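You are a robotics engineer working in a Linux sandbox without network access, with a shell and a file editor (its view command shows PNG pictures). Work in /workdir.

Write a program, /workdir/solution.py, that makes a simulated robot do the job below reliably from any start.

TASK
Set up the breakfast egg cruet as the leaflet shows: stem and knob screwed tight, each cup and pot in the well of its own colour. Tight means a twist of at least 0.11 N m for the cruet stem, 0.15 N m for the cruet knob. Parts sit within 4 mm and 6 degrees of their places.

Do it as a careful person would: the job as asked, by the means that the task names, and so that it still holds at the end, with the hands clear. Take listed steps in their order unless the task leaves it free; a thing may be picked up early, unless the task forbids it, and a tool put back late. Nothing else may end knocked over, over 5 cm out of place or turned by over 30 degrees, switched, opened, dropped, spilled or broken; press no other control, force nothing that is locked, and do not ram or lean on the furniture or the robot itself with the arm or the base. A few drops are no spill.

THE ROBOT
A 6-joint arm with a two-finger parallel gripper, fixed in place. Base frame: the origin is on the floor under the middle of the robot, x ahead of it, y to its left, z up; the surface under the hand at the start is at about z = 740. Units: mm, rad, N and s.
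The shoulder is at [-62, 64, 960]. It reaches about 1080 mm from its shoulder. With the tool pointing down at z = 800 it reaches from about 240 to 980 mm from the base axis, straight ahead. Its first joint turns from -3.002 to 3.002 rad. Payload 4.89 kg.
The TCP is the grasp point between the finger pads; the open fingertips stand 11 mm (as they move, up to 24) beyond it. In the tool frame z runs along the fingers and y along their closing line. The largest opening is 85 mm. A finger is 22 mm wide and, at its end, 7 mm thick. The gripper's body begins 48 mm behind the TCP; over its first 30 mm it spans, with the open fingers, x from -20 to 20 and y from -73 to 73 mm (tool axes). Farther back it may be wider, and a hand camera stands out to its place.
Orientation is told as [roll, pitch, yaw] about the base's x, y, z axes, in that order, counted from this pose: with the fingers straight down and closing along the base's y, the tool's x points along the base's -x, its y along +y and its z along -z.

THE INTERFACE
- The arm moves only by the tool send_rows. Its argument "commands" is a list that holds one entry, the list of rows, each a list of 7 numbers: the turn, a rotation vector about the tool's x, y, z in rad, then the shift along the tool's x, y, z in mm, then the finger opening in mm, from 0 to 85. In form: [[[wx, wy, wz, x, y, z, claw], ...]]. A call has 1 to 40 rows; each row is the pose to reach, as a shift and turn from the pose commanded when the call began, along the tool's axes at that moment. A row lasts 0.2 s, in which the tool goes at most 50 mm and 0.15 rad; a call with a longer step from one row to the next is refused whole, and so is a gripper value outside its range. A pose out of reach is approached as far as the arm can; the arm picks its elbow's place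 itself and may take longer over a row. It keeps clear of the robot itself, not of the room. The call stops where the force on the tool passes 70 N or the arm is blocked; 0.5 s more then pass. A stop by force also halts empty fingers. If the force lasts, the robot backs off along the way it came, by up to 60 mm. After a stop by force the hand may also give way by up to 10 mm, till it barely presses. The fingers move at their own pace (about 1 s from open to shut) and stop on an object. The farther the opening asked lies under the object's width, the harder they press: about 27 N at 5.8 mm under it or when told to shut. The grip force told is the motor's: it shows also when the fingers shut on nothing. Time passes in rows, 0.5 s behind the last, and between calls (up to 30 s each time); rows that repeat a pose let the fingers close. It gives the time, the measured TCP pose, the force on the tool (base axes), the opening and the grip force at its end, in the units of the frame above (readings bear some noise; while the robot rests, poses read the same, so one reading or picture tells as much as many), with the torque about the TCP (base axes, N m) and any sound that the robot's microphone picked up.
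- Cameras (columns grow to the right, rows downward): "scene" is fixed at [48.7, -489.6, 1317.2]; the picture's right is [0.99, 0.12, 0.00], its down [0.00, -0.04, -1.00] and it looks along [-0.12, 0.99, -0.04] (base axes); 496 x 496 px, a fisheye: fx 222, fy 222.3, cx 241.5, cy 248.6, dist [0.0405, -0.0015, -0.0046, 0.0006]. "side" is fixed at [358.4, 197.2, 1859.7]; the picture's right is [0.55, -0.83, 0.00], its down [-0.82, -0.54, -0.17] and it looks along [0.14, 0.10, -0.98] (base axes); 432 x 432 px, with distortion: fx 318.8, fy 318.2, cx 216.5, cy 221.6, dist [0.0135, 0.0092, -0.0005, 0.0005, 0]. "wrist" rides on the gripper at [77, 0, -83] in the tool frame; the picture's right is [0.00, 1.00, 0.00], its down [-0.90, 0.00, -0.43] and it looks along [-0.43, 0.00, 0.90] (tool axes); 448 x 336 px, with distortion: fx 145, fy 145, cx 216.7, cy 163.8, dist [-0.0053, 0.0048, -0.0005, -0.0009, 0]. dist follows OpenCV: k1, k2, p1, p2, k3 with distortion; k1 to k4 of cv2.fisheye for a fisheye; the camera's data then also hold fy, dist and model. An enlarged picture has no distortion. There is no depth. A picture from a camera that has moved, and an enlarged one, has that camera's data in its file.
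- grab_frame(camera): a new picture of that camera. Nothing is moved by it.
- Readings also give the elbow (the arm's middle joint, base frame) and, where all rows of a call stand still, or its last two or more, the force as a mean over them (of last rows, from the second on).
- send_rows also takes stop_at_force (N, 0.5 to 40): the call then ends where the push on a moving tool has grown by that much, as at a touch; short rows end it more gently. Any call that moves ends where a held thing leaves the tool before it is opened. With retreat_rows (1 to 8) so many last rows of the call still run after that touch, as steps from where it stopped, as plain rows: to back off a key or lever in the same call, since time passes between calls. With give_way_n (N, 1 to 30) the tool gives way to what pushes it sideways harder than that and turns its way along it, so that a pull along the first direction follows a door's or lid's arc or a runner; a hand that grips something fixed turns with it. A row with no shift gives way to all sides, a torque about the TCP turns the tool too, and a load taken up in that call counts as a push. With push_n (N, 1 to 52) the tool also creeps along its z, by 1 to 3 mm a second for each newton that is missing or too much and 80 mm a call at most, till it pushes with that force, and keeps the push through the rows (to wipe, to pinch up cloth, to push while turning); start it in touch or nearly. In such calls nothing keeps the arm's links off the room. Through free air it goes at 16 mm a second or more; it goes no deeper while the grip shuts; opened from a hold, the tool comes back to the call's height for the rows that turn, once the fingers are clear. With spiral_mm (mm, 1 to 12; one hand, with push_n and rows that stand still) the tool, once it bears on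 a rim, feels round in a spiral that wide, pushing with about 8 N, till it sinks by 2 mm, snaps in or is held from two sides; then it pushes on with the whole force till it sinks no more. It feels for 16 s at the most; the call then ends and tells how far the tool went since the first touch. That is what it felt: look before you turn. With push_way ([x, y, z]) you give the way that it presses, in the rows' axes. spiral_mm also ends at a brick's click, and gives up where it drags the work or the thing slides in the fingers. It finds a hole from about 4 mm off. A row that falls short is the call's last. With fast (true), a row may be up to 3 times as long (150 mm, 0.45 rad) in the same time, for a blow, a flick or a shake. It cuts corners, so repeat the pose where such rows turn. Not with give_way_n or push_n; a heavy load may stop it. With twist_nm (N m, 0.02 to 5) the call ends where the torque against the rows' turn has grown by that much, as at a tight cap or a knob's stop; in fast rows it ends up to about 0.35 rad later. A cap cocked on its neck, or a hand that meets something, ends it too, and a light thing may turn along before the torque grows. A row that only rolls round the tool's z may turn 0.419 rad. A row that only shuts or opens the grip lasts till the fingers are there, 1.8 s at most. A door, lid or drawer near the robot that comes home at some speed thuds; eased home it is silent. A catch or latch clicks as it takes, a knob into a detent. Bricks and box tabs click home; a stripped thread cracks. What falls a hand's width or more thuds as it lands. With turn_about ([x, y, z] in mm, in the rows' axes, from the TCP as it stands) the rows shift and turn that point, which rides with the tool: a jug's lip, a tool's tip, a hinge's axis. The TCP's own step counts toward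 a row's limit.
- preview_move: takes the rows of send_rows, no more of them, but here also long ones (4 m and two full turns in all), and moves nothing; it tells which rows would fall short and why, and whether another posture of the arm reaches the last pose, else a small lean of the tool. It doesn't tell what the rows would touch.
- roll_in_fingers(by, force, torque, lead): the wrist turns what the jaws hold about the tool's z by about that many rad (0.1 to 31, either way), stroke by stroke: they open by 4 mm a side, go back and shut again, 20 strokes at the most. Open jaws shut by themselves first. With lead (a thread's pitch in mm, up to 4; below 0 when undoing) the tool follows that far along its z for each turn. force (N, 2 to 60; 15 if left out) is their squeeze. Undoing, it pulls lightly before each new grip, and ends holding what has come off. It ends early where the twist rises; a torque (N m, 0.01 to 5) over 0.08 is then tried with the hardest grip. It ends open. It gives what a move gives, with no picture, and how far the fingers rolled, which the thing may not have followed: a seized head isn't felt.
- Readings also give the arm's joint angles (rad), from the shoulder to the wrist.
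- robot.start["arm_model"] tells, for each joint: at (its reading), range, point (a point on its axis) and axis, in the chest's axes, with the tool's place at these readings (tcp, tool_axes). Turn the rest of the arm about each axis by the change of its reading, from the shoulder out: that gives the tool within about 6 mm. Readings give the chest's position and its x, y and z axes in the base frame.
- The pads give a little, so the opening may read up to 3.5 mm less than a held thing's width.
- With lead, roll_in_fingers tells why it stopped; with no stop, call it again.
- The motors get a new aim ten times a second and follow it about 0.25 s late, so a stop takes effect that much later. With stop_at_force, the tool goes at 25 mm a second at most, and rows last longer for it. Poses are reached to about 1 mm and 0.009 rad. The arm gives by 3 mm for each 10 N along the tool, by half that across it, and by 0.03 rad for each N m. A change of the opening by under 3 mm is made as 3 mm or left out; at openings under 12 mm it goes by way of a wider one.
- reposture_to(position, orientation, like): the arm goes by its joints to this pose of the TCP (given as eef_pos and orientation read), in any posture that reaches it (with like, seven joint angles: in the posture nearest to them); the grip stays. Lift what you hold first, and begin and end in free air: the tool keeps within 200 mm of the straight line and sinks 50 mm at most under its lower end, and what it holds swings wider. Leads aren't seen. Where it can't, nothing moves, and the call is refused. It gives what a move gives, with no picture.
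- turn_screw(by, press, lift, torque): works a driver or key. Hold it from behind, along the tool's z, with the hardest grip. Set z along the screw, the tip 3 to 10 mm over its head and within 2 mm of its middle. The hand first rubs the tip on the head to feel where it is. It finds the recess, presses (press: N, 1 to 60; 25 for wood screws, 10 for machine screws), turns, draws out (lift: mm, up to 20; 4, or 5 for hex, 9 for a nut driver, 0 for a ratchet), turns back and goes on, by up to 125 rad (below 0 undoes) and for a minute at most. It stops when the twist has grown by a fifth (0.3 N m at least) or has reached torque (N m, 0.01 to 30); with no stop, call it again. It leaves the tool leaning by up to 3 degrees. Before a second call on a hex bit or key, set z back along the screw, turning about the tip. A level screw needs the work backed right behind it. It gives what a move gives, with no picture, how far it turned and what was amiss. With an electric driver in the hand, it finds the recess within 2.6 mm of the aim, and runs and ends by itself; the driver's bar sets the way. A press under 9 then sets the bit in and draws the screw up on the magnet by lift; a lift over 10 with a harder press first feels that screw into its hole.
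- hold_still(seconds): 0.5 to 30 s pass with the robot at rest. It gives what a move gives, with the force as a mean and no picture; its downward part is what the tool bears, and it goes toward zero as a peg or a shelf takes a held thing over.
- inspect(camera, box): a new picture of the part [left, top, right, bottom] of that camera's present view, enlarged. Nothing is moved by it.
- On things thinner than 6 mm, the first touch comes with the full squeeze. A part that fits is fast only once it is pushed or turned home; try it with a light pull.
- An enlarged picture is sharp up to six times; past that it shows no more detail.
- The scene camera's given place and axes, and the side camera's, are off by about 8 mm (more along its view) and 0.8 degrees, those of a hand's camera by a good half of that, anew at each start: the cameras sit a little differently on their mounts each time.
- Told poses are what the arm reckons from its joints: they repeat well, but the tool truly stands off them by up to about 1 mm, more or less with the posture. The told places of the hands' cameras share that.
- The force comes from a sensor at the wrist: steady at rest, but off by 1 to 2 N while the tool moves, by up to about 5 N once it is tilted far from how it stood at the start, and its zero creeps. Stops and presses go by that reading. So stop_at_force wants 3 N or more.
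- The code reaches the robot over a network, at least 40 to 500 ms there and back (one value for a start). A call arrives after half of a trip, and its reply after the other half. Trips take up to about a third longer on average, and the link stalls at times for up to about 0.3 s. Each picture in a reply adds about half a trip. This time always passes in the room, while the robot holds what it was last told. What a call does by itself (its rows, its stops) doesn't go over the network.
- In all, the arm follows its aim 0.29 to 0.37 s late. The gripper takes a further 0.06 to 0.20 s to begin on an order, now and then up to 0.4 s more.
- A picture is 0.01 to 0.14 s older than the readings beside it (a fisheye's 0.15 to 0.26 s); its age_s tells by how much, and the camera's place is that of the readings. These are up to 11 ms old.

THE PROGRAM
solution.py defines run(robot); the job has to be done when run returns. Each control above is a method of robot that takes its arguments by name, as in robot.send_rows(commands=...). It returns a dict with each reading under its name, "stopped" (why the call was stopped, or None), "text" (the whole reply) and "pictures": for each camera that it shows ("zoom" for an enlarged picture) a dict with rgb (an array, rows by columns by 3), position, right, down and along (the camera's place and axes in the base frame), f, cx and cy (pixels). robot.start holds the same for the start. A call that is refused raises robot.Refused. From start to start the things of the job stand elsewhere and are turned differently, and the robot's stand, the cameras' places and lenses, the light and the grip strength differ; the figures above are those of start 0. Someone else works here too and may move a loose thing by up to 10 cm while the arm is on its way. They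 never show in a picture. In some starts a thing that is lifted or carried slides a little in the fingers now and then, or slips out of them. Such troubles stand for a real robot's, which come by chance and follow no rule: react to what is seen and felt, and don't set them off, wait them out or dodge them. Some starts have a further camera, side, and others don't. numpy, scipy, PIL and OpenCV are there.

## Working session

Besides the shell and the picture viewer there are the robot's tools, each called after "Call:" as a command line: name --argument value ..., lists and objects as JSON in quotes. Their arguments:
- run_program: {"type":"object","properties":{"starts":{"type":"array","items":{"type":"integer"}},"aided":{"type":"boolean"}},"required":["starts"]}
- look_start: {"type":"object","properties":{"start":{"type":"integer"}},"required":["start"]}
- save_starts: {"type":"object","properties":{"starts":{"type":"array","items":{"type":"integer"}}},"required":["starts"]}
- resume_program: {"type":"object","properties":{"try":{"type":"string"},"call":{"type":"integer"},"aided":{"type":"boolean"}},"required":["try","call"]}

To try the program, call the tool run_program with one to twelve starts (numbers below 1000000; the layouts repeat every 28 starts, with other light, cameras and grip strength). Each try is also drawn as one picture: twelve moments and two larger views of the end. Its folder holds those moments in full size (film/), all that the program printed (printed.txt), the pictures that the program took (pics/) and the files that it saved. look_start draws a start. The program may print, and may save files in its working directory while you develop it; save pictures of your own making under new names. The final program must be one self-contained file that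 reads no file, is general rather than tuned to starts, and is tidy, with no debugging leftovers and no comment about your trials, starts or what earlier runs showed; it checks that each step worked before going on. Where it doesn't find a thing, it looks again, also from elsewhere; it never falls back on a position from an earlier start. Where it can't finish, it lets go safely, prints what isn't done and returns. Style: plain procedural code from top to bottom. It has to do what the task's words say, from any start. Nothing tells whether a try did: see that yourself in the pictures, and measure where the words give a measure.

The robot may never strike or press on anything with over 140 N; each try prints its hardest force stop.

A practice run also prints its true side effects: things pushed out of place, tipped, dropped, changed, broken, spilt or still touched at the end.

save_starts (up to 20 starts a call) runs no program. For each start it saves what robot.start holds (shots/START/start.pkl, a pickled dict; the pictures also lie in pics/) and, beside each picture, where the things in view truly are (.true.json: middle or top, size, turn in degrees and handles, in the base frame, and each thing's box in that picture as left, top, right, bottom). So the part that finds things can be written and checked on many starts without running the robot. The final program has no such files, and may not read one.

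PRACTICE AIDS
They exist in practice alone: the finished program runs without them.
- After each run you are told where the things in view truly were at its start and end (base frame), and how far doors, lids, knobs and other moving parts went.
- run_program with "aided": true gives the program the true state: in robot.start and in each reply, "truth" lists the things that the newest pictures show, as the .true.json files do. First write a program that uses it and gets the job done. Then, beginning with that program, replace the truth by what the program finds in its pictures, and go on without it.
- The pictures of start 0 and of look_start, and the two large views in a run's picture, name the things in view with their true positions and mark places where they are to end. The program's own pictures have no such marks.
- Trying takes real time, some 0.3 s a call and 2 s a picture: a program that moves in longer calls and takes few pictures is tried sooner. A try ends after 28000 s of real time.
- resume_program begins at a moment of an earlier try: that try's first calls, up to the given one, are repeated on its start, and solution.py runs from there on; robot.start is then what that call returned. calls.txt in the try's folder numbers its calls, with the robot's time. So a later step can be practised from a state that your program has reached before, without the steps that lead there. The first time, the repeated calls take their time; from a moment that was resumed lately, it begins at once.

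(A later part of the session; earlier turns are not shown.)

```bash
cd /workdir && cat src/a_head.py src/c_arm.py
```

```text
"""Sets up the egg cruet in the leaflet's order: stem, spoon ring, knob, cups, pots, eggs, spoons.

All seeing is done with the hand camera, which is first calibrated on the base's painted wells.
Things are found by fitting their outlines to the edges in pictures. Units: mm, rad, N.
"""
from collections import namedtuple
from functools import lru_cache
from itertools import permutations, product

import cv2
import numpy as np
from scipy.optimize import least_squares
from scipy.spatial.transform import Rotation

TABLE = 740.0
UP = np.array([0.0, 0.0, 1.0])
LEVEL = np.eye(3)
SHOULDER = np.array([60.0, 0.0, 960.0])

# Sizes of the cruet. A profile lists (radius, height) from a part's foot to its top.
DECK = 18.0
WELL_FLOOR = 10.0
CUP_WELLS = [(58, -50), (58, 50), (-58, 50), (-58, -50)]
POT_WELLS = [(-116, 0), (116, 0)]
RING_HOLES = [(34, 0), (0, 34), (-34, 0), (0, -34)]
RACK_HOLES = [(-81, 0), (-27, 0), (27, 0), (81, 0)]
PROFILES = {
    "stem": [(0, 0), (14, 0), (14, 4.5), (8, 13.5), (6.8, 60), (11, 64), (11, 90), (3, 90), (3, 119.5), (0, 119.5)],
    "ring": [(0, 0), (43, 0), (43, 7.5), (12, 7.5), (12, 19.5), (0, 19.5)],
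    "knob": [(0, 0), (9.2, 0), (8, 8), (13, 12), (13, 24), (12, 26), (6, 30), (0, 30)],
    "cup": [(0, 0), (17, 0), (17, 8), (11, 14), (11, 16), (19, 23), (23.5, 30), (25, 36), (25, 46), (0, 46)],
    "pot": [(0, 0), (16, 0), (16, 53.6), (9, 60), (0, 60)],
    "egg": [(0, 0), (7, 0), (13, 4), (18, 10), (20.7, 17), (21.5, 24), (20.5, 32), (17.5, 41), (13, 49),
            (7, 54), (0, 55.5)],
    "spoon": [(0, 0), (3.5, 0), (3.5, 70), (6.5, 70), (6.5, 80.5), (3, 86), (0, 86)],
}
# Where a part shows its own colour: between two heights, at a share of its radius.
SKINS = {"stem": (10, 85, 0.5), "ring": (6, 7, 0.8), "knob": (14, 26, 0.7), "cup": (36, 45, 0.5),
         "pot": (5, 30, 0.9), "egg": (18, 42, 0.7), "spoon": (5, 65, 0.5)}
# The tilt (rad) of a part that has fallen over; the ring can only lean on something.
FALLEN = {"stem": 1.6, "ring": 0.37, "knob": 1.57, "cup": 1.31, "pot": 1.57, "egg": 1.68, "spoon": 1.52}
# A colour is (brightness against the picture, red against green, blue against green); see colour_at.
COLOURS = {"red": (-0.35, 0.76, -0.16), "yellow": (-0.2, 0.13, -0.85), "green": (-0.3, -0.45, -0.46),
           "blue": (-0.27, -0.53, 0.42), "white": (0.08, 0.01, -0.04), "black": (-0.42, -0.12, 0.1),
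           "steel": (-0.1, 0.0, 0.0), "wood": (-0.15, 0.33, -0.51), "shell": (0.05, 0.24, -0.32),
           "ivory": (0.18, 0.06, -0.11)}
# The parts in the leaflet's order.
PARTS = [("stem", "steel"), ("ring", "wood"), ("knob", "white"), ("cup", "red"), ("cup", "yellow"), ("cup", "green"),
         ("cup", "blue"), ("pot", "white"), ("pot", "black")] + [("egg", "shell")] * 4 + [("spoon", "ivory")] * 4
# A grip holds a part at a height over its foot, where it has a width, with the closing line so many degrees off square.
# The first grip of a kind is the usual one, and a fallen spoon is taken by its handle. The others are makeshifts.
Grip = namedtuple("Grip", "height width skew", defaults=[0])
BOWL, HANDLE = Grip(99, 5), Grip(52, 7)
GRIPS = {
    "stem": [Grip(69, 22), Grip(40, 15), Grip(105, 6)],
    "ring": [Grip(15, 24)],
    "knob": [Grip(13, 26), Grip(15, 30, 90)],
    "cup": [Grip(31, 50), Grip(23, 55, 90)],
    "pot": [Grip(33, 32), Grip(12, 32), Grip(48, 32), Grip(30, 60, 90)],
    "egg": [Grip(20, 42), Grip(26, 46, 30), Grip(26, 46, -30), Grip(27, 52, 60), Grip(27, 52, -60), Grip(28, 55, 90)],
    "spoon": [BOWL, HANDLE, Grip(34, 7), Grip(10, 7), Grip(100, 22)],
}
# An egg must not get the full grip: the fingers are sent only this far under its width.
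EGG_SQUEEZE = 5.0
# Heights over a part's final place: where it enters its seat, and where it is let go or screwing begins.
# A spoon slides the last bit by itself, since the knob leaves the fingers no room to open farther down.
SEATS = {"stem": (12, 4), "ring": (30, 0), "knob": (10, 6.6), "cup": (8, 0), "pot": (8, 0), "egg": (12, 4),
         "spoon": (70, 8)}
# A carried part stops this far over where it enters its seat, since it may have slid down in the fingers.
HOVER = 30
# A part counts as seen in its seat when this share of its outline lies on edges, and as upright within this tilt.
CLEARLY = {"stem": 0.38, "ring": 0.4, "knob": 0.42, "cup": 0.42, "pot": 0.45, "egg": 0.6, "spoon": 0.33}
UPRIGHT = 0.095
# The least score at which a lost part counts as found.
FOUND = 0.48
# A part that the hand holds with more lean than this (rad) is first stood down and taken afresh.
MOST_LEAN = {"stem": 0.03, "knob": 0.03, "ring": 0.6}
# The threaded parts, and the twist (N m) that they are given: well over what the task asks for.
THREADED = ("stem", "knob")
TWIST = 0.26
# The hand's leans and yaws that are tried. A part that is not round fits its seat at every so many of these yaws.
LEANS = np.radians(sorted(range(-52, 53, 4), key=abs))
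YAWS = 48
YAW_STEPS = {"ring": YAWS // 4, "spoon": YAWS}
# Furniture as blocks: (middle along its x, half length, half width, margin, height). A wall stands behind the leaflet.
BLOCKS = {
    "base": [(0, 99, 39, 46, DECK), (0, 0, 0, 3, 30)],
    "tray": [(0, 54, 54, 16, 18)],
    "rack": [(0, 105, 16, 0, 84), (-103, 2, 30, 0, 84), (103, 2, 30, 0, 84), (0, 105, 30, 0, 6)],
    "leaflet": [(95 + 9.1 * k, 95 - 9.1 * k, 212, 0, 33 * (k + 1)) for k in range(8)] + [(290, 100, 2000, 0, 2000)],
}
# The attempts that a part is given.
TRIES = 16


class Record:
    """A bag of named values."""

    def __init__(self, **values):
        vars(self).update(values)


class Stuck(Exception):
    """A step that could not be done."""


# ---------------------------------------------------------------- the arm's shape and reach
# A pose is (x, y, z, yaw, lean): the closing line stays level, the fingers lean towards heading(yaw).
# The yaw is not wrapped, so that it tells how far the wrist is wound.

def tool_axes(poses):
    ahead, sin, cos = heading(poses[..., 3]), np.sin(poses[..., 4:]), np.cos(poses[..., 4:])
    return np.stack([-cos * ahead - sin * UP, np.cross(UP, ahead), sin * ahead - cos * UP], -1)


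def shifted(poses, shift):
    return np.concatenate([poses[..., :3] + shift, poses[..., 3:]], -1)


def backed(poses, distance):
    """The poses drawn back, halfway between upward and along the fingers."""
    return shifted(poses, distance * unit(UP - tool_axes(poses)[..., 2]))


def fingertip(gap):
    """How far the fingertips stand beyond the TCP."""
    return np.interp(gap, [0, 32, 43, 50, 65, 85], [24.5, 23.8, 22.7, 21.5, 18, 11])


def posture(poses):
    """Whether the arm can take the poses, how far its wrist is wound, and points along its links."""
    axes = tool_axes(poses)
    hand = poses[..., :3] - 242 * axes[..., 2]
    swing = bearing(hand - SHOULDER) - np.arcsin(np.minimum(1, 134 / span(hand, SHOULDER)))
    left = heading(swing + np.pi / 2)
    link = unit(np.cross(axes[..., 2], left))
    wrist = hand - 100 * link - 127 * left
    ahead, above = ((wrist - SHOULDER) * heading(swing)).sum(-1), wrist[..., 2] - SHOULDER[2]
    stretch = np.hypot(ahead, above)
    nod = np.arctan2(ahead, above) - np.arccos(np.clip((425 ** 2 + stretch ** 2 - 392 ** 2) / (850 * stretch), -1, 1))
    elbow = SHOULDER + 425 * (np.sin(nod)[..., None] * heading(swing) + np.cos(nod)[..., None] * UP) + 7 * left
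    rough = swing - poses[..., 3]
    wound = rough + wrap(np.arctan2((link * axes[..., 1]).sum(-1), -(link * axes[..., 0]).sum(-1)) - rough)
    possible = (stretch > 220) & (stretch < 806) & (np.abs(wound) < 3.0)
    possible &= (nod > 0.18 * np.abs(swing) - 0.34) & (span(poses[..., :3], SHOULDER) > 290)
    links = [hand, hand - 100 * link, wrist, 0.75 * wrist + 0.25 * elbow, (wrist + elbow) / 2]
    return Record(possible=possible, wound=wound, links=np.stack(links, -2))


def within_reach(pose, inward=0.0):
    """The nearest possible pose on the line to the shoulder, after a step inward."""
    steps = np.array(sorted(np.arange(-400, 301, 10), key=abs))[:, None] - inward
    poses = shifted(np.tile(pose, (len(steps), 1)), steps * heading(bearing(pose[:3] - SHOULDER)))
    return poses[posture(poses).possible.argmax()]


def hand_balls(gap):
    """The gripper as balls (x, y, z, radius) in the tool's frame."""
    tip, half = fingertip(gap), gap / 2
    balls = [(0, 0, -78, 31), (0, 0, -110, 40), (0, 0, -150, 40), (0, 0, -195, 40), (-36, 0, -90, 25),
             (84, 0, -96, 22), (55, 0, -110, 12)]
    for x, y in product((-1, 1), (-1, 1)):
        balls += [(7 * x, y * (half + 3.75), tip - depth, 4.5) for depth in (4.5, 13, 23, 34)]
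        balls += [(0, y * (half + 8), tip - 22 + 10 * x, 7.5), (9 * x, y * (half + 10), tip - 46, 11),
                  (9 * x, y * (half + 22), tip - 46, 11), (9 * x, y * (half / 2 + 40), tip - 68, 11),
                  (9 * x, y * 58, tip - 90, 12)]
    return np.array(balls, float)


def blocks_of(thing):
    """Upright blocks that hold the thing: (x, y, yaw, half length, half width, margin, top)."""
    if thing.kind in PROFILES:
        lying = np.hypot(*thing.axes[:2, 2])
        corners = PROFILES[thing.kind][1:-1] + [(11, 116)] * (thing.kind == "spoon")
        corners = [(r, h) for k, (r, h) in enumerate(corners) if lying > 0.2 or all(r > above for above, _ in corners[k + 1:])]
        return [(*on(thing, 0, 0, h)[:2], 0, 0, 0, r, on(thing, 0, 0, h)[2] + r * lying) for r, h in corners]
    return [(*on(thing, x, 0, 0)[:2], bearing(thing.axes[:, 0]), *size, thing.place[2] + top)
            for x, *size, top in BLOCKS[thing.kind]]


def distance_beside(points, x, y, yaw, length, width, margin):
    local = np.abs((points[..., :2] - [x, y]) @ np.array([[np.cos(yaw), -np.sin(yaw)], [np.sin(yaw), np.cos(yaw)]]))
    return np.hypot(np.maximum(local[..., 0] - length, 0), np.maximum(local[..., 1] - width, 0)) - margin


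def room_at(places, things):
    """For each place: its level distance from the nearest of the things."""
    return np.min([distance_beside(places, *block) for thing in things for *block, _ in blocks_of(thing)], axis=0)


def clearance(job, poses, gap, spare=(), loaded=False, under=False):
    """For each pose: the least distance of arm, hand and load from the table and all things but the spared.

    The room under the ring counts as free only where that is asked for.
    """
    balls = hand_balls(gap)
    if loaded and job.held:
        rims = job.hold.place + rims_of(job.held.kind) @ job.hold.axes.T
        balls = np.vstack([balls, np.c_[rims, np.zeros(len(rims))]])
    centres = poses[:, None, :3] + balls[:, :3] @ tool_axes(poses).transpose(0, 2, 1)
    centres = np.concatenate([centres, posture(poses).links], 1)
    radii = np.r_[balls[:, 3], 55, 55, 55, 45, 45]
    room = centres[..., 2] - TABLE
    for thing in others(job, job.held, *spare):
        for *block, top in blocks_of(thing):
            beside, over = distance_beside(centres, *block), centres[..., 2] - top
            if under and thing.kind == "ring":
                over = np.maximum(over, thing.place[2] - centres[..., 2])
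            room = np.minimum(room, np.where((beside > 0) & (over > 0), np.hypot(beside, over), np.maximum(beside, over)))
    return (room - radii).min(1)


# ---------------------------------------------------------------- moving

def read(job, reply):
    """Takes over a reply's readings; a held part goes with the hand."""
    job.axes = Rotation.from_euler("xyz", reply["orientation"]).as_matrix() @ np.diag([-1.0, 1.0, -1.0])
    rough = reply["joint angles"][0] - reply["joint angles"][-1]
    yaw = rough + wrap(bearing(job.axes[:, 1]) - np.pi / 2 - rough)
    job.pose = np.r_[reply["eef_pos"], yaw, np.arctan2(job.axes[:, 2] @ heading(yaw), -job.axes[2, 2])]
    job.gap, job.stopped, job.force = reply["finger_gap"], reply["stopped"], np.array(reply["wrist_force"], float)
    # Rows count from the commanded pose, the aim. The arm follows that in coarse steps, so small misses correct it slowly.
    shift, twist = job.pose[:3] - job.aim.place, Rotation.from_matrix(job.axes @ job.aim.axes.T).as_rotvec()
    share = 1.0 if np.linalg.norm(shift) > 1.3 or np.linalg.norm(twist) > 0.012 else 0.08
    job.aim = thing_at("aim", job.aim.place + share * shift, turn(share * twist) @ job.aim.axes)
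    if job.held:
        job.held.place, job.held.axes = job.pose[:3] + job.axes @ job.hold.place, job.axes @ job.hold.axes


def check_grip(job):
    """Raises Stuck where the held part has left the fingers, or has slid till they hold it by a narrow end."""
    part = job.held
    if job.stopped and "force" not in job.stopped:
        set_opening(job, job.opening)
    if job.gap < job.opening + 1.0:
        note("LOST", title(part), job.gap, job.pose)
        job.held, part.lost, part.astray = None, True, True
        raise Stuck("it slipped out of the fingers")
    if job.gap < 0.8 * part.grip.width - 2.8 and not job.hold.loose:
        job.hold.loose, job.hold.place = True, job.hold.place - 30 * UP @ job.axes
        raise Stuck("it slid in the fingers")


def follow(job, poses, **options):
    """Sends the hand along the poses with the present opening; False where a call was stopped."""
    for first in range(0, len(poses), 20):
        batch = np.asarray(poses[first:first + 20])
        shifts = batch[:, :3] - job.aim.place
        rows = np.c_[Rotation.from_matrix(job.aim.axes.T @ tool_axes(batch)).as_rotvec(), shifts @ job.aim.axes,
                     np.full(len(batch), job.opening)]
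        reply = job.robot.send_rows(commands=[rows.tolist()], **options)
        short = unit(shifts[-1]) @ (batch[-1, :3] - reply["eef_pos"]) if reply["stopped"] else 0.0
        job.aim = thing_at("aim", batch[-1, :3] - short * unit(shifts[-1]), tool_axes(batch[-1]))
        read(job, reply)
        if job.held:
            check_grip(job)
        if reply["stopped"] or np.linalg.norm(job.pose[:3] - batch[-1, :3]) > 15:
            return False
    return True


def line(start, end, step=35.0, swing=False):
    """Poses after the start up to the end: straight, or swinging round the shoulder."""
    def polar(pose):
        return np.r_[span(pose[:3], SHOULDER), bearing(pose[:3] - SHOULDER), pose[2:]]

    count = max(1.15 * np.linalg.norm(end[:3] - start[:3]) / step, 290 * np.linalg.norm(end[3:] - start[3:]) / step)
    shares = np.linspace(0, 1, int(count) + 2)[1:, None]
    if not swing:
        return start + shares * (end - start)
    path = polar(start) + shares * (polar(end) - polar(start))
    return np.c_[(SHOULDER + path[:, :1] * heading(path[:, 1]))[:, :2], path[:, 2:]]


def settle(job, goal):
    """Takes out what is left between the hand and a pose close by."""
    for _ in range(2):
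        if np.abs((goal - job.pose) * [1, 1, 1, 110, 110]).max() > 0.65:
            follow(job, [*line(job.pose, goal), goal])


def raised(pose, height):
    """The pose taken straight up towards the height, as far as the arm can."""
    poses = shifted(np.tile(pose, (15, 1)), np.linspace(0, height - pose[2], 15)[:, None] * UP)
    return poses[np.r_[posture(poses[1:]).possible, False].argmin()]


def low_route(job, goal):
    """A path that carries the held part no higher than the things on its way need, or None."""
    path = np.vstack([job.pose, line(job.pose, goal, 22.0, swing=True)])
    heights = TABLE + 60 + 15 * np.arange(22)
    ladder = shifted(path[:, None].repeat(len(heights), 1), (heights - path[:, 2:3])[..., None] * UP).reshape(-1, 5)
    lowest = ladder[:, 2] + (tool_axes(ladder) @ job.hold.place)[:, 2]
    clear = posture(ladder).possible & (clearance(job, ladder, job.opening, loaded=True) > HOVER + 3) & (lowest > TABLE + 62)
    clear = clear.reshape(len(path), -1)
    needed, rows = heights[clear.argmax(1)], np.arange(len(path))
    needed[[0, -1]] = np.maximum(needed[[0, -1]], [job.pose[2], goal[2]])
    path[:, 2] = (needed - 18 * np.abs(rows[:, None] - rows)).max(1)
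    if clear.any(1).all() and posture(path).possible.all():
        return [*line(job.pose, path[0], 25.0), *path[1:], *line(path[-1], goal, 25.0), goal]
    return None


def route(job, goal):
    """A clear path to the goal: straight if it is near, else up, over and down."""
    ways = [[job.pose, goal]] * bool(np.abs((goal - job.pose) * [1, 1, 0.2, 100, 100]).max() < 30)
    if job.held and not ways and not any(part.lost for part in job.parts) and (path := low_route(job, goal)):
        return path
    tightest = clearance(job, np.array([job.pose, goal]), job.opening, loaded=True).min()
    lowest = TABLE + 85 + (job.pose[2] - job.held.place[2] if job.held else 25)
    for rise, inward in product((0, 30, 60, 100, 150, 220), (0, 70, 160)):
        height = max(job.pose[2], goal[2], lowest) + rise
        up, down = [[raised(p, height), within_reach(np.r_[p[:2], height, p[3:]], inward)] for p in (job.pose, goal)]
        ways.append([job.pose, *up, *down[::-1], goal])
    best, wanted = (-np.inf, None), HOVER + 5 if job.held else 18
    for way in ways:
        legs = [(a, b, k == 2) for k, (a, b) in enumerate(zip(way, way[1:])) if k == len(way) - 2 or np.abs(b - a).max() > 1e-3]
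        paths = [line(a, b, 12.0, swing) for a, b, swing in legs]
        rooms = np.array([clearance(job, path, job.opening, loaded=True).min() for path in paths])
        slack = (rooms - [wanted if swing else min(18, tightest - 1) for _, _, swing in legs]).min()
        possible = all(posture(path).possible.all() for path, (_, _, swing) in zip(paths, legs) if swing)
        if possible and slack > best[0] and rooms.min() > min(4, tightest - 2):
            best = slack, legs
        if best[0] >= 0:
            break
    if best[1] is None:
        raise Stuck("there is no clear way for the arm")
    return [pose for a, b, swing in best[1] for pose in (*line(a, b, swing=swing), b)] + [goal]


def travel(job, goal):
    """Goes through free air to the goal."""
    for _ in range(4):
        follow(job, route(job, goal))
        if "force" in str(job.stopped):
            follow(job, line(job.pose, raised(job.pose, job.pose[2] + 50)))
            raise Stuck("the hand met something on its way")
        if np.abs((goal - job.pose) * [1, 1, 1, 200, 200]).max() < 8:
            return
    raise Stuck("the arm does not get where it should")


def feel(job, goal, step, force=4.0):
    """Creeps straight to the goal; True where it touches something on the way."""
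    return not follow(job, line(job.pose, goal, step), stop_at_force=force)


def set_opening(job, opening):
    job.opening = float(opening)
    read(job, job.robot.send_rows(commands=[[[0.0] * 6 + [job.opening]] * 2]))


# ---------------------------------------------------------------- taking pictures

def lens_of(job, picture):
    """The hand camera of an unenlarged picture, in the tool's frame."""
    view = make_view(job, picture)
    return mount(Record(told_eye=(view.eye - job.pose[:3]) @ job.axes, told_axes=job.axes.T @ view.axes, f=view.f,
                        centre=view.centre), job.correction)


def blank(view, points):
    cv2.fillConvexPoly(view.free, cv2.convexHull(np.clip(project(view, points), -2e4, 2e4).astype(np.int32)), 0)


def make_view(job, picture):
    """A hand camera picture with its camera, and a mask of what the gripper leaves free."""
    left, _, right = np.linalg.svd(np.column_stack([picture["right"], picture["down"], picture["along"]]))
    view = Record(rgb=picture["rgb"], f=float(picture["f"]), centre=np.array([picture["cx"], picture["cy"]], float),
                  told_eye=np.array(picture["position"], float), told_axes=left @ right)
    mount(view, job.correction)
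    view.free = np.zeros(view.rgb.shape[:2], np.uint8)
    view.free[3:-3, 3:-3] = 255
    half, tip = job.gap / 2, fingertip(job.gap)
    blocks = [product((-38, 38), (-45, 45), (-47, -70))]
    for side in (-1, 1):
        blocks.append(product((-12, 12), (side * half, side * (half + 15)), (tip + 1, tip - 40)))
        blocks.append(product((-20, 20), (side * half, side * (half + 50)), (tip - 36, -70)))
    for corners in blocks:
        blank(view, job.pose[:3] + np.array(list(corners), float) @ job.axes.T)
    return view


def look(job, box=(0, 0, 448, 336)):
    return make_view(job, job.robot.inspect(camera="wrist", box=[int(n) for n in box])["pictures"]["zoom"])


def close_up(job, points, margin):
    """An enlarged picture of the points and a margin (mm) round them."""
    view = Record(eye=job.pose[:3] + job.axes @ job.lens.eye, axes=job.axes @ job.lens.axes, f=job.lens.f, centre=job.lens.centre)
    uv = np.clip(project(view, (np.array(points)[:, None] + margin * np.vstack([LEVEL, -LEVEL])).reshape(-1, 3)), 0, [448, 336])
    half = np.array([4, 3]) * np.clip((np.ptp(uv, axis=0) / [8, 6]).max(), 9.5, 56)
    centre = np.clip((uv.min(0) + uv.max(0)) / 2, half, [448, 336] - half)
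    return look(job, np.r_[centre - half, centre + half])
```

```bash
cd /workdir && cat src/b_vision.py; cat build.py; cat dev_inject.py; cat lg.sh; ls
```

```text
# ---------------------------------------------------------------- geometry

def unit(v):
    return v / np.maximum(np.linalg.norm(v, axis=-1, keepdims=True), 1e-9)


def turn(rotvec):
    return Rotation.from_rotvec(rotvec).as_matrix()


def heading(angle):
    return np.stack([np.cos(angle), np.sin(angle), np.zeros_like(angle, dtype=float)], -1)


def bearing(v):
    return np.arctan2(v[..., 1], v[..., 0])


def wrap(angle, period=2 * np.pi):
    return (angle + period / 2) % period - period / 2


def span(a, b):
    """Horizontal distance."""
    return np.linalg.norm((a - b)[..., :2], axis=-1)


def thing_at(kind, place, axes=LEVEL):
    return Record(kind=kind, place=np.array(place, float), axes=axes, score=0.0, lost=False)


def others(job, *spared):
    """The things whose places are known, without the spared ones."""
    return [thing for thing in job.things if thing not in spared and not thing.lost]


def on(thing, x, y, z):
    """A point of the thing's own frame."""
    return thing.place + thing.axes @ np.array([x, y, z], float)


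def middle_of(part):
    return on(part, 0, 0, PROFILES[part.kind][-1][1] / 2)


def tilt_of(part):
    return np.arccos(min(1.0, part.axes[2, 2]))


def upright(axes):
    return turn(bearing(axes[:, 0]) * UP)


def foot_height(kind, tilt):
    """How high the middle of its foot is when a part rests on a level top at this tilt."""
    radii, heights = np.array(PROFILES[kind]).T
    return (radii * abs(np.sin(tilt)) - heights * np.cos(tilt)).max()


def grid(centre, radius, step):
    """Level points round a centre."""
    ticks = np.arange(-(radius // step), radius // step + 1) * step
    x, y = [m.ravel() for m in np.meshgrid(ticks, ticks)]
    return centre + np.column_stack([x, y, 0 * x])[np.hypot(x, y) <= radius]


# ---------------------------------------------------------------- outlines
# An outline is an array of rows (point, tangent) in a thing's own frame.

def circle(centre, radius, spacing):
    out = heading(np.linspace(0, 2 * np.pi, max(12, int(2 * np.pi * radius / spacing)), endpoint=False))
    return np.hstack([np.asarray(centre, float) + radius * out, np.cross(UP, out)])


def rims_of(kind):
    """Points round the corners of a part's profile, in its own frame."""
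    return np.vstack([circle([0, 0, h], r, 99)[:, :3] for r, h in PROFILES[kind][1:-1]])


def polygon(corners, spacing):
    corners = np.array(corners, float)
    runs = np.roll(corners, -1, 0) - corners
    ends = np.cumsum(np.linalg.norm(runs, axis=1))
    marks = np.arange(spacing / 2, ends[-1], spacing)
    side = np.searchsorted(ends, marks)
    tangents = unit(runs[side])
    return np.hstack([corners[side] + runs[side] - (ends[side] - marks)[:, None] * tangents, tangents])


def slab(half_x, half_y, corner, height, spacing):
    """The top edge of a board with round corners."""
    out = heading(np.add.outer(np.arange(4) * np.pi / 2, np.linspace(0.01, 1.56, 7)).ravel())
    return polygon(np.sign(out) * [half_x - corner, half_y - corner, 0] + corner * out + height * UP, spacing)


def hidden_by(profile, points, eye):
    """Which points a body of revolution, standing at the origin, hides from the eye."""
    radii, heights = np.array(profile[1:-1], float).T
    trail = points[:, None] + unit(eye - points)[:, None] * np.geomspace(1.5, 150, 40)[:, None]
    room = np.interp(trail[..., 2], heights + 1e-3 * np.arange(len(heights)), radii, left=-1, right=-1)
    return (np.hypot(trail[..., 0], trail[..., 1]) < room - 0.35).any(1)


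def revolved(profile, eye, spacing):
    """The silhouette and the creases of a body of revolution that stands at the origin."""
    corners = np.array(profile, float)
    runs = np.diff(corners, axis=0)
    normals = unit(runs[:, ::-1] * [1, -1])
    distance = max(np.hypot(eye[0], eye[1]), 1e-6)
    rows = []
    for start, run, (nr, nz) in zip(corners, runs, normals):
        cosine = (nr * start[0] + nz * (start[1] - eye[2])) / (nr * distance) if nr > 1e-6 else 2
        if abs(cosine) < 1:
            count = max(1, int(np.linalg.norm(run) / spacing))
            along = start + (np.arange(count)[:, None] + 0.5) / count * run
            for out in heading(bearing(eye) + np.arccos(cosine) * np.array([1, -1])):
                tangent = np.tile(unit(run[0] * out + run[1] * UP), (count, 1))
                rows.append(np.hstack([along[:, :1] * out + along[:, 1:] * UP, tangent]))
    for (radius, height), below, above in zip(corners[1:-1], normals[:-1], normals[1:]):
        ring = circle([0, 0, height], radius, spacing)
        out = np.cross(ring[:, 3:], UP)
        faces = [((eye - ring[:, :3]) * (n[0] * out + n[1] * UP)).sum(1) > 0 for n in (below, above)]
        convex = below[0] * above[1] - below[1] * above[0] > 0
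        sharp = below @ above < 0.85
        rows.append(ring[(faces[0] & faces[1] & sharp) | ((faces[0] ^ faces[1]) & convex)])
    return np.vstack(rows)


def bowl(eye, spacing):
    """The rim of a spoon's bowl, which is half an ellipsoid, and the silhouette of its back."""
    middle, size = np.array([0, -2.5, 100]), np.array([11, 5, 16])
    ring = heading(np.linspace(0, 2 * np.pi, 32, endpoint=False))[:, :2]
    across = np.linalg.svd([(eye - middle) / size])[2][1:]
    back = polygon(middle + size * (ring @ across), spacing)
    return np.vstack([polygon(middle + size * (ring @ LEVEL[::2]), spacing), back[back[:, 1] > -1]])


def outline_of(kind, eye, spacing):
    """The edges of a thing that an eye at this place of the thing's frame can see."""
    wells = [circle([*at, DECK], 24.6, spacing) for at in CUP_WELLS]
    wells += [circle([*at, DECK], 22.6, spacing) for at in POT_WELLS]
    if kind == "wells":
        return np.vstack(wells)
    if kind == "base":
        return np.vstack(wells + [slab(145, 85, 46, DECK, 2 * spacing)])
    if kind == "tray":
        dents = [circle([x, y, 18], 20, spacing) for x in (-38, 38) for y in (-38, 38)]
        return np.vstack(dents + [slab(70, 70, 16, 18, spacing)])
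    if kind == "rack":
        foot = slab(105, 30, 1, 4, spacing)
        return np.vstack([slab(105, 15.5, 1, 84, spacing), foot[(foot[:, 1] * eye[1] > 0) | (abs(eye[1]) < 0.3 * eye[2])]])
    if kind == "leaflet":
        return polygon([(0, -211, 0), (0, 211, 0), (146, 211, 263), (146, -211, 263)], spacing)
    if kind == "holes":
        rows = np.vstack([circle([*at, 8], 4.6, spacing / 2) for at in RING_HOLES] + [circle([0, 0, 8], 43, spacing)])
        return rows[~hidden_by(PROFILES["ring"], rows[:, :3], eye)]
    if kind == "head":
        rows = outline_of("spoon", eye, spacing)
        return rows[rows[:, 2] > 69]
    rows = revolved(PROFILES[kind], eye, spacing)
    if kind == "cup" and eye[2] > 46:
        rows = np.vstack([rows, circle([0, 0, 46], 22.5, spacing)])
    if kind == "spoon":
        rows = np.vstack([rows, bowl(eye, spacing)])
    return rows[~hidden_by(PROFILES[kind], rows[:, :3], eye)]


@lru_cache(maxsize=4000)
def rough_outline(kind, way):
    """About sixty outline points, as seen from a direction."""
    rows = outline_of(kind, 350 * unit(np.array(way, float)), 2.0)
    return rows[::max(1, len(rows) // (60 if kind in PROFILES else 120))].astype(np.float32)


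# ---------------------------------------------------------------- pictures

def mount(view, correction):
    """Puts the view's camera at its told place, corrected by (shift, turn) in its own axes."""
    view.eye = view.told_eye + view.told_axes @ correction[:3]
    view.axes = view.told_axes @ turn(correction[3:])
    return view


def project(view, points):
    q = (points - view.eye) @ view.axes
    return q[..., :2] / np.maximum(q[..., 2:], 1.0) * view.f + view.centre


def flatten(view, points, tangents):
    """Picture places of outline points, and the outline's unit normals there."""
    uv = project(view, points)
    return uv, unit(project(view, points + 0.2 * tangents) - uv)[:, ::-1] * [1, -1]


def sample(image, uv):
    flat = uv.reshape(-1, 2).astype(np.float32)
    count = len(flat)
    flat = np.concatenate([flat, np.zeros((1024 - count % 1024, 2), np.float32)]).reshape(-1, 1024, 2)
    values = cv2.remap(image, flat, None, cv2.INTER_LINEAR)
    return values.reshape(-1, *image.shape[2:])[:count].reshape(uv.shape[:-1] + image.shape[2:])


def shows(view, points):
    """Which points are in the picture and not behind a finger."""
    return sample(view.free, project(view, points)) > 250


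def edge_map(view, blur):
    """Per pixel: (cos, sin) of twice an edge's direction, times its clearness, and 1 where the view is free."""
    image = cv2.GaussianBlur(view.rgb.astype(np.float32), (0, 0), blur)
    dx, dy = cv2.Sobel(image, -1, 1, 0) / 8, cv2.Sobel(image, -1, 0, 1) / 8
    xx, xy, yy = (dx * dx).sum(2), (dx * dy).sum(2), (dy * dy).sum(2)
    level = xx + yy + 20 * np.percentile(xx + yy, 25) + (0.015 * image.mean() / blur) ** 2 * 3
    free = (view.free > 250).astype(np.float32)
    return np.dstack([(xx - yy) / level * free, 2 * xy / level * free, free])


def match(view, edges, kind, places, axes):
    """For each place: how well the thing's outline lies on edges (-1 to 1), and the share of it in view."""
    scores, shares = np.zeros(len(places)), np.zeros(len(places))
    ways = np.rint(unit(view.eye - places) @ axes * 5).astype(int)
    codes = (ways + 5) @ [121, 11, 1]
    size = np.array(view.free.shape[::-1]) / 2
    codes[(np.abs(project(view, places) - size) > size * (1.2 if kind in PROFILES else 2)).any(1)] = -1
    for code in np.unique(codes[codes >= 0]):
        group = np.flatnonzero(codes == code)
        rows = rough_outline(kind, tuple(ways[group[0]]))
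        points, tangents = rows[:, :3] @ axes.T, rows[:, 3:] @ axes.T
        nx, ny = flatten(view, places[group].mean(0) + points, tangents)[1].T.astype(np.float32)
        q = ((places[group] - view.eye) @ view.axes).astype(np.float32)[:, None] + (points @ view.axes).astype(np.float32)
        found = sample(edges, q[..., :2] * (view.f / np.maximum(q[..., 2:], 1.0)) + view.centre.astype(np.float32))
        seen = found[..., 2].sum(1)
        scores[group] = (found[..., 0] @ (nx * nx - ny * ny) + found[..., 1] @ (2 * nx * ny)) / np.maximum(seen, 1)
        shares[group] = seen / len(rows)
    return scores, shares


def visible_outline(view, thing, others):
    """Points and tangents of the thing's outline that neither the fingers nor other parts hide."""
    eye = (view.eye - thing.place) @ thing.axes
    rows = outline_of(thing.kind, eye, max(1.0, 3 * np.linalg.norm(eye) / view.f))
    points, tangents = thing.place + rows[:, :3] @ thing.axes.T, rows[:, 3:] @ thing.axes.T
    keep = shows(view, points)
    for other in others:
        if other.kind in PROFILES and 0 < np.linalg.norm(other.place - thing.place) < 250:
            local, eye = (points - other.place) @ other.axes, (view.eye - other.place) @ other.axes
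            keep &= ~hidden_by([(r + 1, h) for r, h in PROFILES[other.kind]], local, eye)
    return points[keep], tangents[keep]


def share_shown(view, thing, others):
    """How much of the thing's outline the view shows."""
    points = visible_outline(view, thing, others)[0]
    eye = (view.eye - thing.place) @ thing.axes
    return len(points) / max(1, len(outline_of(thing.kind, eye, max(1.0, 3 * np.linalg.norm(eye) / view.f))))


def nearest_edges(view, uv, normals, reach):
    """Signed distance (pixels) along each normal to the best edge nearby, and that edge's weight."""
    image = cv2.GaussianBlur(view.rgb.astype(np.float32), (0, 0), 0.9)
    steps = np.arange(-np.ceil(reach) - 2, np.ceil(reach) + 2.1, 0.25)
    along = normals[:, ::-1] * [1, -1]
    lines = sum(sample(image, (uv + k * along)[:, None] + steps[:, None] * normals[:, None]) for k in (-1, 0, 1)) / 3
    slopes, steps = np.linalg.norm(lines[:, 4:] - lines[:, :-4], axis=2), steps[2:-2]
    peaks = (slopes >= np.roll(slopes, 1, 1)) & (slopes >= np.roll(slopes, -1, 1)) & (np.abs(steps) <= reach)
    merit = peaks * np.sqrt(slopes) * np.exp(-(steps / reach) ** 2)
    best = merit.argmax(1)
    top = slopes[np.arange(len(uv)), best] * (merit.max(1) > 0)
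    crest = np.clip(slopes - 0.7 * top[:, None], 0, None) * (np.abs(steps - steps[best, None]) < 1.3)
    return crest @ steps / (crest.sum(1) + 1e-9), top ** 2 / (top ** 2 + (0.04 * image.mean() + 1) ** 2)


def refine(views, thing, spread, others=(), frame=LEVEL, reach=3.0):
    """A copy of the thing, moved so that its outline lies on the edges; its score is the share that does.

    The spread is the room to move: shifts along the frame's axes, then turns about them.
    """
    thing = Record(**vars(thing))
    spread, moved = np.array(spread, float), np.zeros(6)
    for shrink in (1.0, 0.7, 0.5, 0.35, 0.25):
        slopes, offsets, weights, widths = [], [], [], []
        for view in views:
            points, tangents = visible_outline(view, thing, others)
            if len(points) < 8:
                continue
            uv, normals = flatten(view, points, tangents)
            pixels = max(2.0, shrink * reach * view.f / np.linalg.norm(thing.place - view.eye))
            offset, weight = nearest_edges(view, uv, normals, pixels)
            motions = list(frame.T) + [np.cross(axis, points - thing.place) for axis in frame.T]
            slopes.append(np.column_stack([((project(view, points + 1e-3 * m) - uv) * normals).sum(1) * 1e3
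                                           for m in motions]) * spread)
            offsets.append(offset)
            weights.append(weight)
            widths.append(np.full(len(uv), pixels / 3))
        if not slopes:
            thing.score = 0.0
            return thing
        slopes, offsets, weights, widths = map(np.concatenate, (slopes, offsets, weights, widths))
        step = np.zeros(6)
        for _ in range(6):
            trust = weights / (1 + ((offsets - slopes @ step) / widths) ** 2) ** 2 * 0.3
            step = np.linalg.solve(slopes.T * trust @ slopes + np.eye(6), slopes.T * trust @ offsets - moved)
        moved += step
        thing.place = thing.place + frame @ (step * spread)[:3]
        thing.axes = turn(frame @ (step * spread)[3:]) @ thing.axes
    thing.score = np.mean(weights * (np.abs(offsets - slopes @ step) < 1.2))
    return thing
import glob,sys,re
src=''.join(open(f).read() for f in sorted(glob.glob('/workdir/src/*.py')))
if sys.argv[1:2]==['final']:
    src=''.join(l for l in src.splitlines(True) if not l.lstrip().startswith('note('))
else:
    src+=open('/workdir/devtail.py').read()
    for f in sys.argv[1:]: src+=open(f).read()
compile(src,'solution.py','exec')
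open('/workdir/solution.py','w').write(src)
print(len(src.splitlines()),'lines')


# drops made by opening the fingers, to test the recovery
_follow, _plan, _DROPS = follow, {}, 6


def follow(job, poses, **options):
    if _time.process_time() > 2400:
        raise RuntimeError("dev time cap")
    part = job.held
    if part and not part.fallen and abs(job.gap - part.grip.width) < 3:
        if not _plan:
            rng = _S.rng = np.random.default_rng(int(abs(job.base.place[0]) * 100))
            for k in rng.permutation(17)[:_DROPS]:
                _plan[k] = rng.choice(["lift", "travel", "lower"], p=[0.1, 0.7, 0.2] if k < 13 else [0.3, 0.5, 0.2])
            note("plan", str({int(k): str(v) for k, v in _plan.items()}))
        k = job.parts.index(part)
        phase = {12.0: "lift", 4.0: "lower", None: "travel"}.get(options.get("stop_at_force"))
        if phase and _plan.get(k) == phase and (phase != "travel" or len(poses) > 8 and len(poses) != 45):
            _plan[k] = None
            n = int({"lift": _S.rng.uniform(0.5, 1), "travel": _S.rng.uniform(0.05, 0.98), "lower": _S.rng.uniform(0, 0.3)}[phase] * len(poses))
            if n > 10:
                _follow(job, poses[:n - 10], **options)
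            batch = np.array(poses[max(0, n - 10):n + (3 if phase == "travel" else 1)])
            rows = np.c_[Rotation.from_matrix(job.axes.T @ tool_axes(batch)).as_rotvec(), (batch[:, :3] - job.pose[:3]) @ job.axes, np.full(len(batch), job.opening)]
            if phase == "travel":
                rows[-3:, 6] = part.grip.width + 14.0
            read(job, job.robot.send_rows(commands=[rows.tolist()], **options))
            opening = job.opening
            job.held = None
            set_opening(job, part.grip.width + 10)
            if phase != "travel":
                _follow(job, line(job.pose, shifted(job.pose, 45 * UP), 10.0))
            read(job, job.robot.hold_still(seconds=1.0))
            set_opening(job, opening)
            note("INJECTED", phase, title(part), part.place, job.gap)
            job.held, job.stopped = part, None
            check_grip(job)
            return False
    return _follow(job, poses, **options)
#!/bin/bash
# lg.sh run [from-call to-call]
grep -v " best \| things \|as was asked" runs/$1/log.txt | awk -v a=${2:-0} -v b=${3:-9999} '{c=substr($1,2)+0; if (c>=a && c<=b || $1!~/^c[0-9]/) print}' | sed 's/  */ /g; s/\[ /[/g; s/ \]/]/g; s/; the commanded pose.*//; s/| true-seen/|/; s/\.\]/]/g; s/\. / /g; s/-0\b\([] ]\)/0\1/g' | cut -c1-230
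__pycache__
bench.py
build.py
c0.npy
calib_dev.py
dev_drop.py
dev_exp.py
dev_inject.py
dev_off.py
dev_preview.py
dev_survey.py
dev_twist.py
devlib.py
devtail.py
dv.py
edit.py
eggs.py
ev.py
lg.sh
mkbench.py
mock.py
mock2.py
pics
rect.py
runs
score.py
sheet.py
shots
slides.py
solution.py
src
src_014
src_018
src_020
src_022
src_023
start0
t1.py
t10.py
t11.py
t12.py
t13.py
t14.py
t15.py
t16.py
t17.py
t18.py
t19.py
t2.py
t20.py
t21.py
t22.py
t23.py
t24.py
t25.py
t26.py
t27.py
t3.py
t30.py
t31.py
t32.py
t33.py
t34.py
t4.py
t5.py
t6.py
t7.py
t8.py
t9.py
truth.py
v
vw.py
vw2.py
```

```bash
cd /workdir && cat devtail.py; ./lg.sh 024_start119 | grep -n "INJECTED\|STUCK\|LOST\|BAD\|making\|STOPPED" | head -60
```

```text
# ================================================================ development wrapper
import pickle as _pickle, time as _time, traceback as _tb, os as _os
np.set_printoptions(suppress=True, linewidth=250, precision=2)
_S = Record(calls=0, t=0.0, truth={}, log=None, k=0, job=None, t0=_time.time())


def _fmt(a):
    if isinstance(a, Record) and hasattr(a, "kind"):
        return "<%s %s yaw %.1f s %.2f>" % (a.kind, np.round(a.place, 1), np.degrees(bearing(a.axes[:, 0])), a.score)
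    if isinstance(a, (float, np.floating)):
        return "%.2f" % a
    return str(a)[:160]


def _true_near(thing):
    word = {"holes": "ring"}.get(thing.kind, thing.kind)
    T = [t for t in _S.now if t["name"].endswith(word)]
    if not T or word not in PROFILES and word != "base":
        return ""
    half = {"base": 15, "spoon": 58, "cup": 23, "ring": 10, "egg": 27.7}.get(word) or max(h for r, h in PROFILES[word]) / 2
    mid = on(thing, 0, 0, half)
    t = min(T, key=lambda t: np.linalg.norm(mid - t["centre"]))
    return "| true-seen %s tilt %s yaw %s" % (np.round(t["centre"] - mid, 1), t.get("tilt"), t.get("yaw"))


def note(*args, **kw):
    try:
        _note(*args, **kw)
    except Exception:
        print("NOTE FAILED", _tb.format_exc()[-300:], file=_S.log, flush=True)


def _note(*args, view=None, thing=None):
    extra = ""
    if view is not None:
        _S.k += 1
        v = dict(vars(view)); v["rgb"] = cv2.imencode(".png", view.rgb)[1]; v["free"] = cv2.imencode(".png", view.free)[1]
        job = _S.job
        _pickle.dump((_S.k, [_fmt(a) for a in args[:2]], v, {k: getattr(thing, k) for k in ("kind", "place", "axes", "score")},
                      [{k: getattr(t, k) for k in ("kind", "place", "axes", "lost")} for t in others(job)], job.pose, job.gap, _S.now), _S.views)
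        _S.views.flush()
        extra = "#%d %s" % (_S.k, _true_near(thing))
    print("c%d t%.0f" % (_S.calls, _S.t), *map(_fmt, args), extra, file=_S.log, flush=True)


class _Proxy:
    def __init__(self, robot):
        self._robot, self.start, self.Refused = robot, robot.start, robot.Refused

    def __getattr__(self, name):
        def call(**kw):
            reply = getattr(self._robot, name)(**kw)
            _S.calls += 1
            _S.t = reply.get("time_s", _S.t)
            _S.now = reply.get("truth") or []
            if isinstance(_S.now, dict):
                _S.now = _S.now.get("things", [])
            text = reply.get("text", "")
            odd = [l for l in text.split("\n") if any(w in l for w in ("sound", "heard", "out of reach", "slip", "thud", "crack", "blocked")) or "stopped" in l and not any(w in l for w in ("torque", "as was asked"))]
            if odd:
                note("!!", name, *odd)
            print(_S.calls, name, {k: (v if k != "commands" else (len(v[0]), np.round(v[0][-1], 2).tolist())) for k, v in kw.items()},
                  "->", text.replace("\n", " | ")[:900], file=_S.full, flush=True)
            if _S.now:
                print(_S.calls, [(t["name"], t["centre"], t.get("tilt"), t.get("yaw")) for t in _S.now], file=_S.truths, flush=True)
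            return reply
        return call


_run, _read = run, read


def read(job, reply):
    _S.job = job
    _read(job, reply)


def run(robot):
    _S.log, _S.full, _S.truths, _S.views, _S.now = open("log.txt", "w"), open("full.txt", "w"), open("truths.txt", "w"), open("views.pkl", "wb"), []
    try:
        _run(_Proxy(robot))
    except Exception:
        print(_tb.format_exc(), file=_S.log, flush=True)
        print(_tb.format_exc()[-300:])
    note("end; real seconds", _time.time() - _S.t0, "cpu", _time.process_time())
24:c87 t310 INJECTED lift ring [846.54 277.61 755.58] 0.00 
25:c87 t310 LOST ring 0.00 [847 276.4 835.6 0.21 0] 
26:c87 t310 STUCK ring it slipped out of the fingers 
47:c142 t437 INJECTED travel knob [719.73 387.11 813.4] 0.00 
48:c142 t437 LOST knob 0.00 [720.1 386.5 845.1 0.32 0.07] 
49:c142 t437 STUCK putting down it slipped out of the fingers 
56:c157 t486 STUCK putting down the hand has no room there 
57:c157 t486 STUCK putting down the hand has no room there 
64:c176 t542 STUCK putting down the hand has no room there 
65:c176 t542 STUCK putting down the hand has no room there 
72:c195 t598 STUCK putting down the hand has no room there 
73:c195 t598 STUCK putting down the hand has no room there 
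80:c213 t654 STUCK putting down the hand has no room there 
81:c213 t654 STUCK putting down the hand has no room there 
88:c232 t710 STUCK putting down the hand has no room there 
89:c232 t710 STUCK putting down the hand has no room there 
96:c249 t764 STUCK putting down the hand has no room there 
97:c249 t764 STUCK putting down the hand has no room there 
104:c267 t818 STUCK putting down the hand has no room there 
105:c267 t818 STUCK putting down the hand has no room there 
112:c285 t874 STUCK putting down the hand has no room there 
113:c285 t874 STUCK putting down the hand has no room there 
120:c304 t929 STUCK putting down the hand has no room there 
121:c304 t929 STUCK putting down the hand has no room there 
128:c323 t985 STUCK putting down the hand has no room there 
129:c323 t985 STUCK putting down the hand has no room there 
136:c341 t1041 STUCK putting down the hand has no room there 
137:c341 t1041 STUCK putting down the hand has no room there 
150:c380 t1158 STUCK putting down the hand has no room there 
151:c380 t1158 STUCK putting down the hand has no room there 
158:c399 t1215 STUCK putting down the hand has no room there 
159:c399 t1215 STUCK putting down the hand has no room there 
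166:c417 t1268 STUCK putting down the hand has no room there 
167:c417 t1268 STUCK putting down the hand has no room there 
180:c454 t1348 INJECTED travel yellow cup [464.2 204.48 805.9] 0.00 
181:c454 t1348 LOST yellow cup 0.00 [464.3 204.4 854.4 0.13 0.07] 
182:c454 t1348 STUCK yellow cup it slipped out of the fingers 
222:c562 t1667 INJECTED lift green cup [240.24 469.85 756.45] 0.00 
223:c562 t1667 LOST green cup 0.00 [240.6 469.8 849.2 0.92 0.07] 
224:c562 t1667 STUCK green cup it slipped out of the fingers 
264:c657 t1872 INJECTED travel black pot [328.87 345.97 824.91] 0.00 
265:c657 t1872 LOST black pot 0.00 [329 345.7 876.8 0.65 0] 
266:c657 t1872 STUCK black pot it slipped out of the fingers 
347:c859 t2326 INJECTED lower spoon [563.91 189.79 879.4] 0.00 
348:c859 t2326 LOST spoon 0.00 [565.4 189.4 1043.2 0.81 0.01] 
349:c859 t2326 STUCK spoon it slipped out of the fingers 
416:c1038 t2655 making room egg 
423:c1055 t2715 making room blue cup 
```

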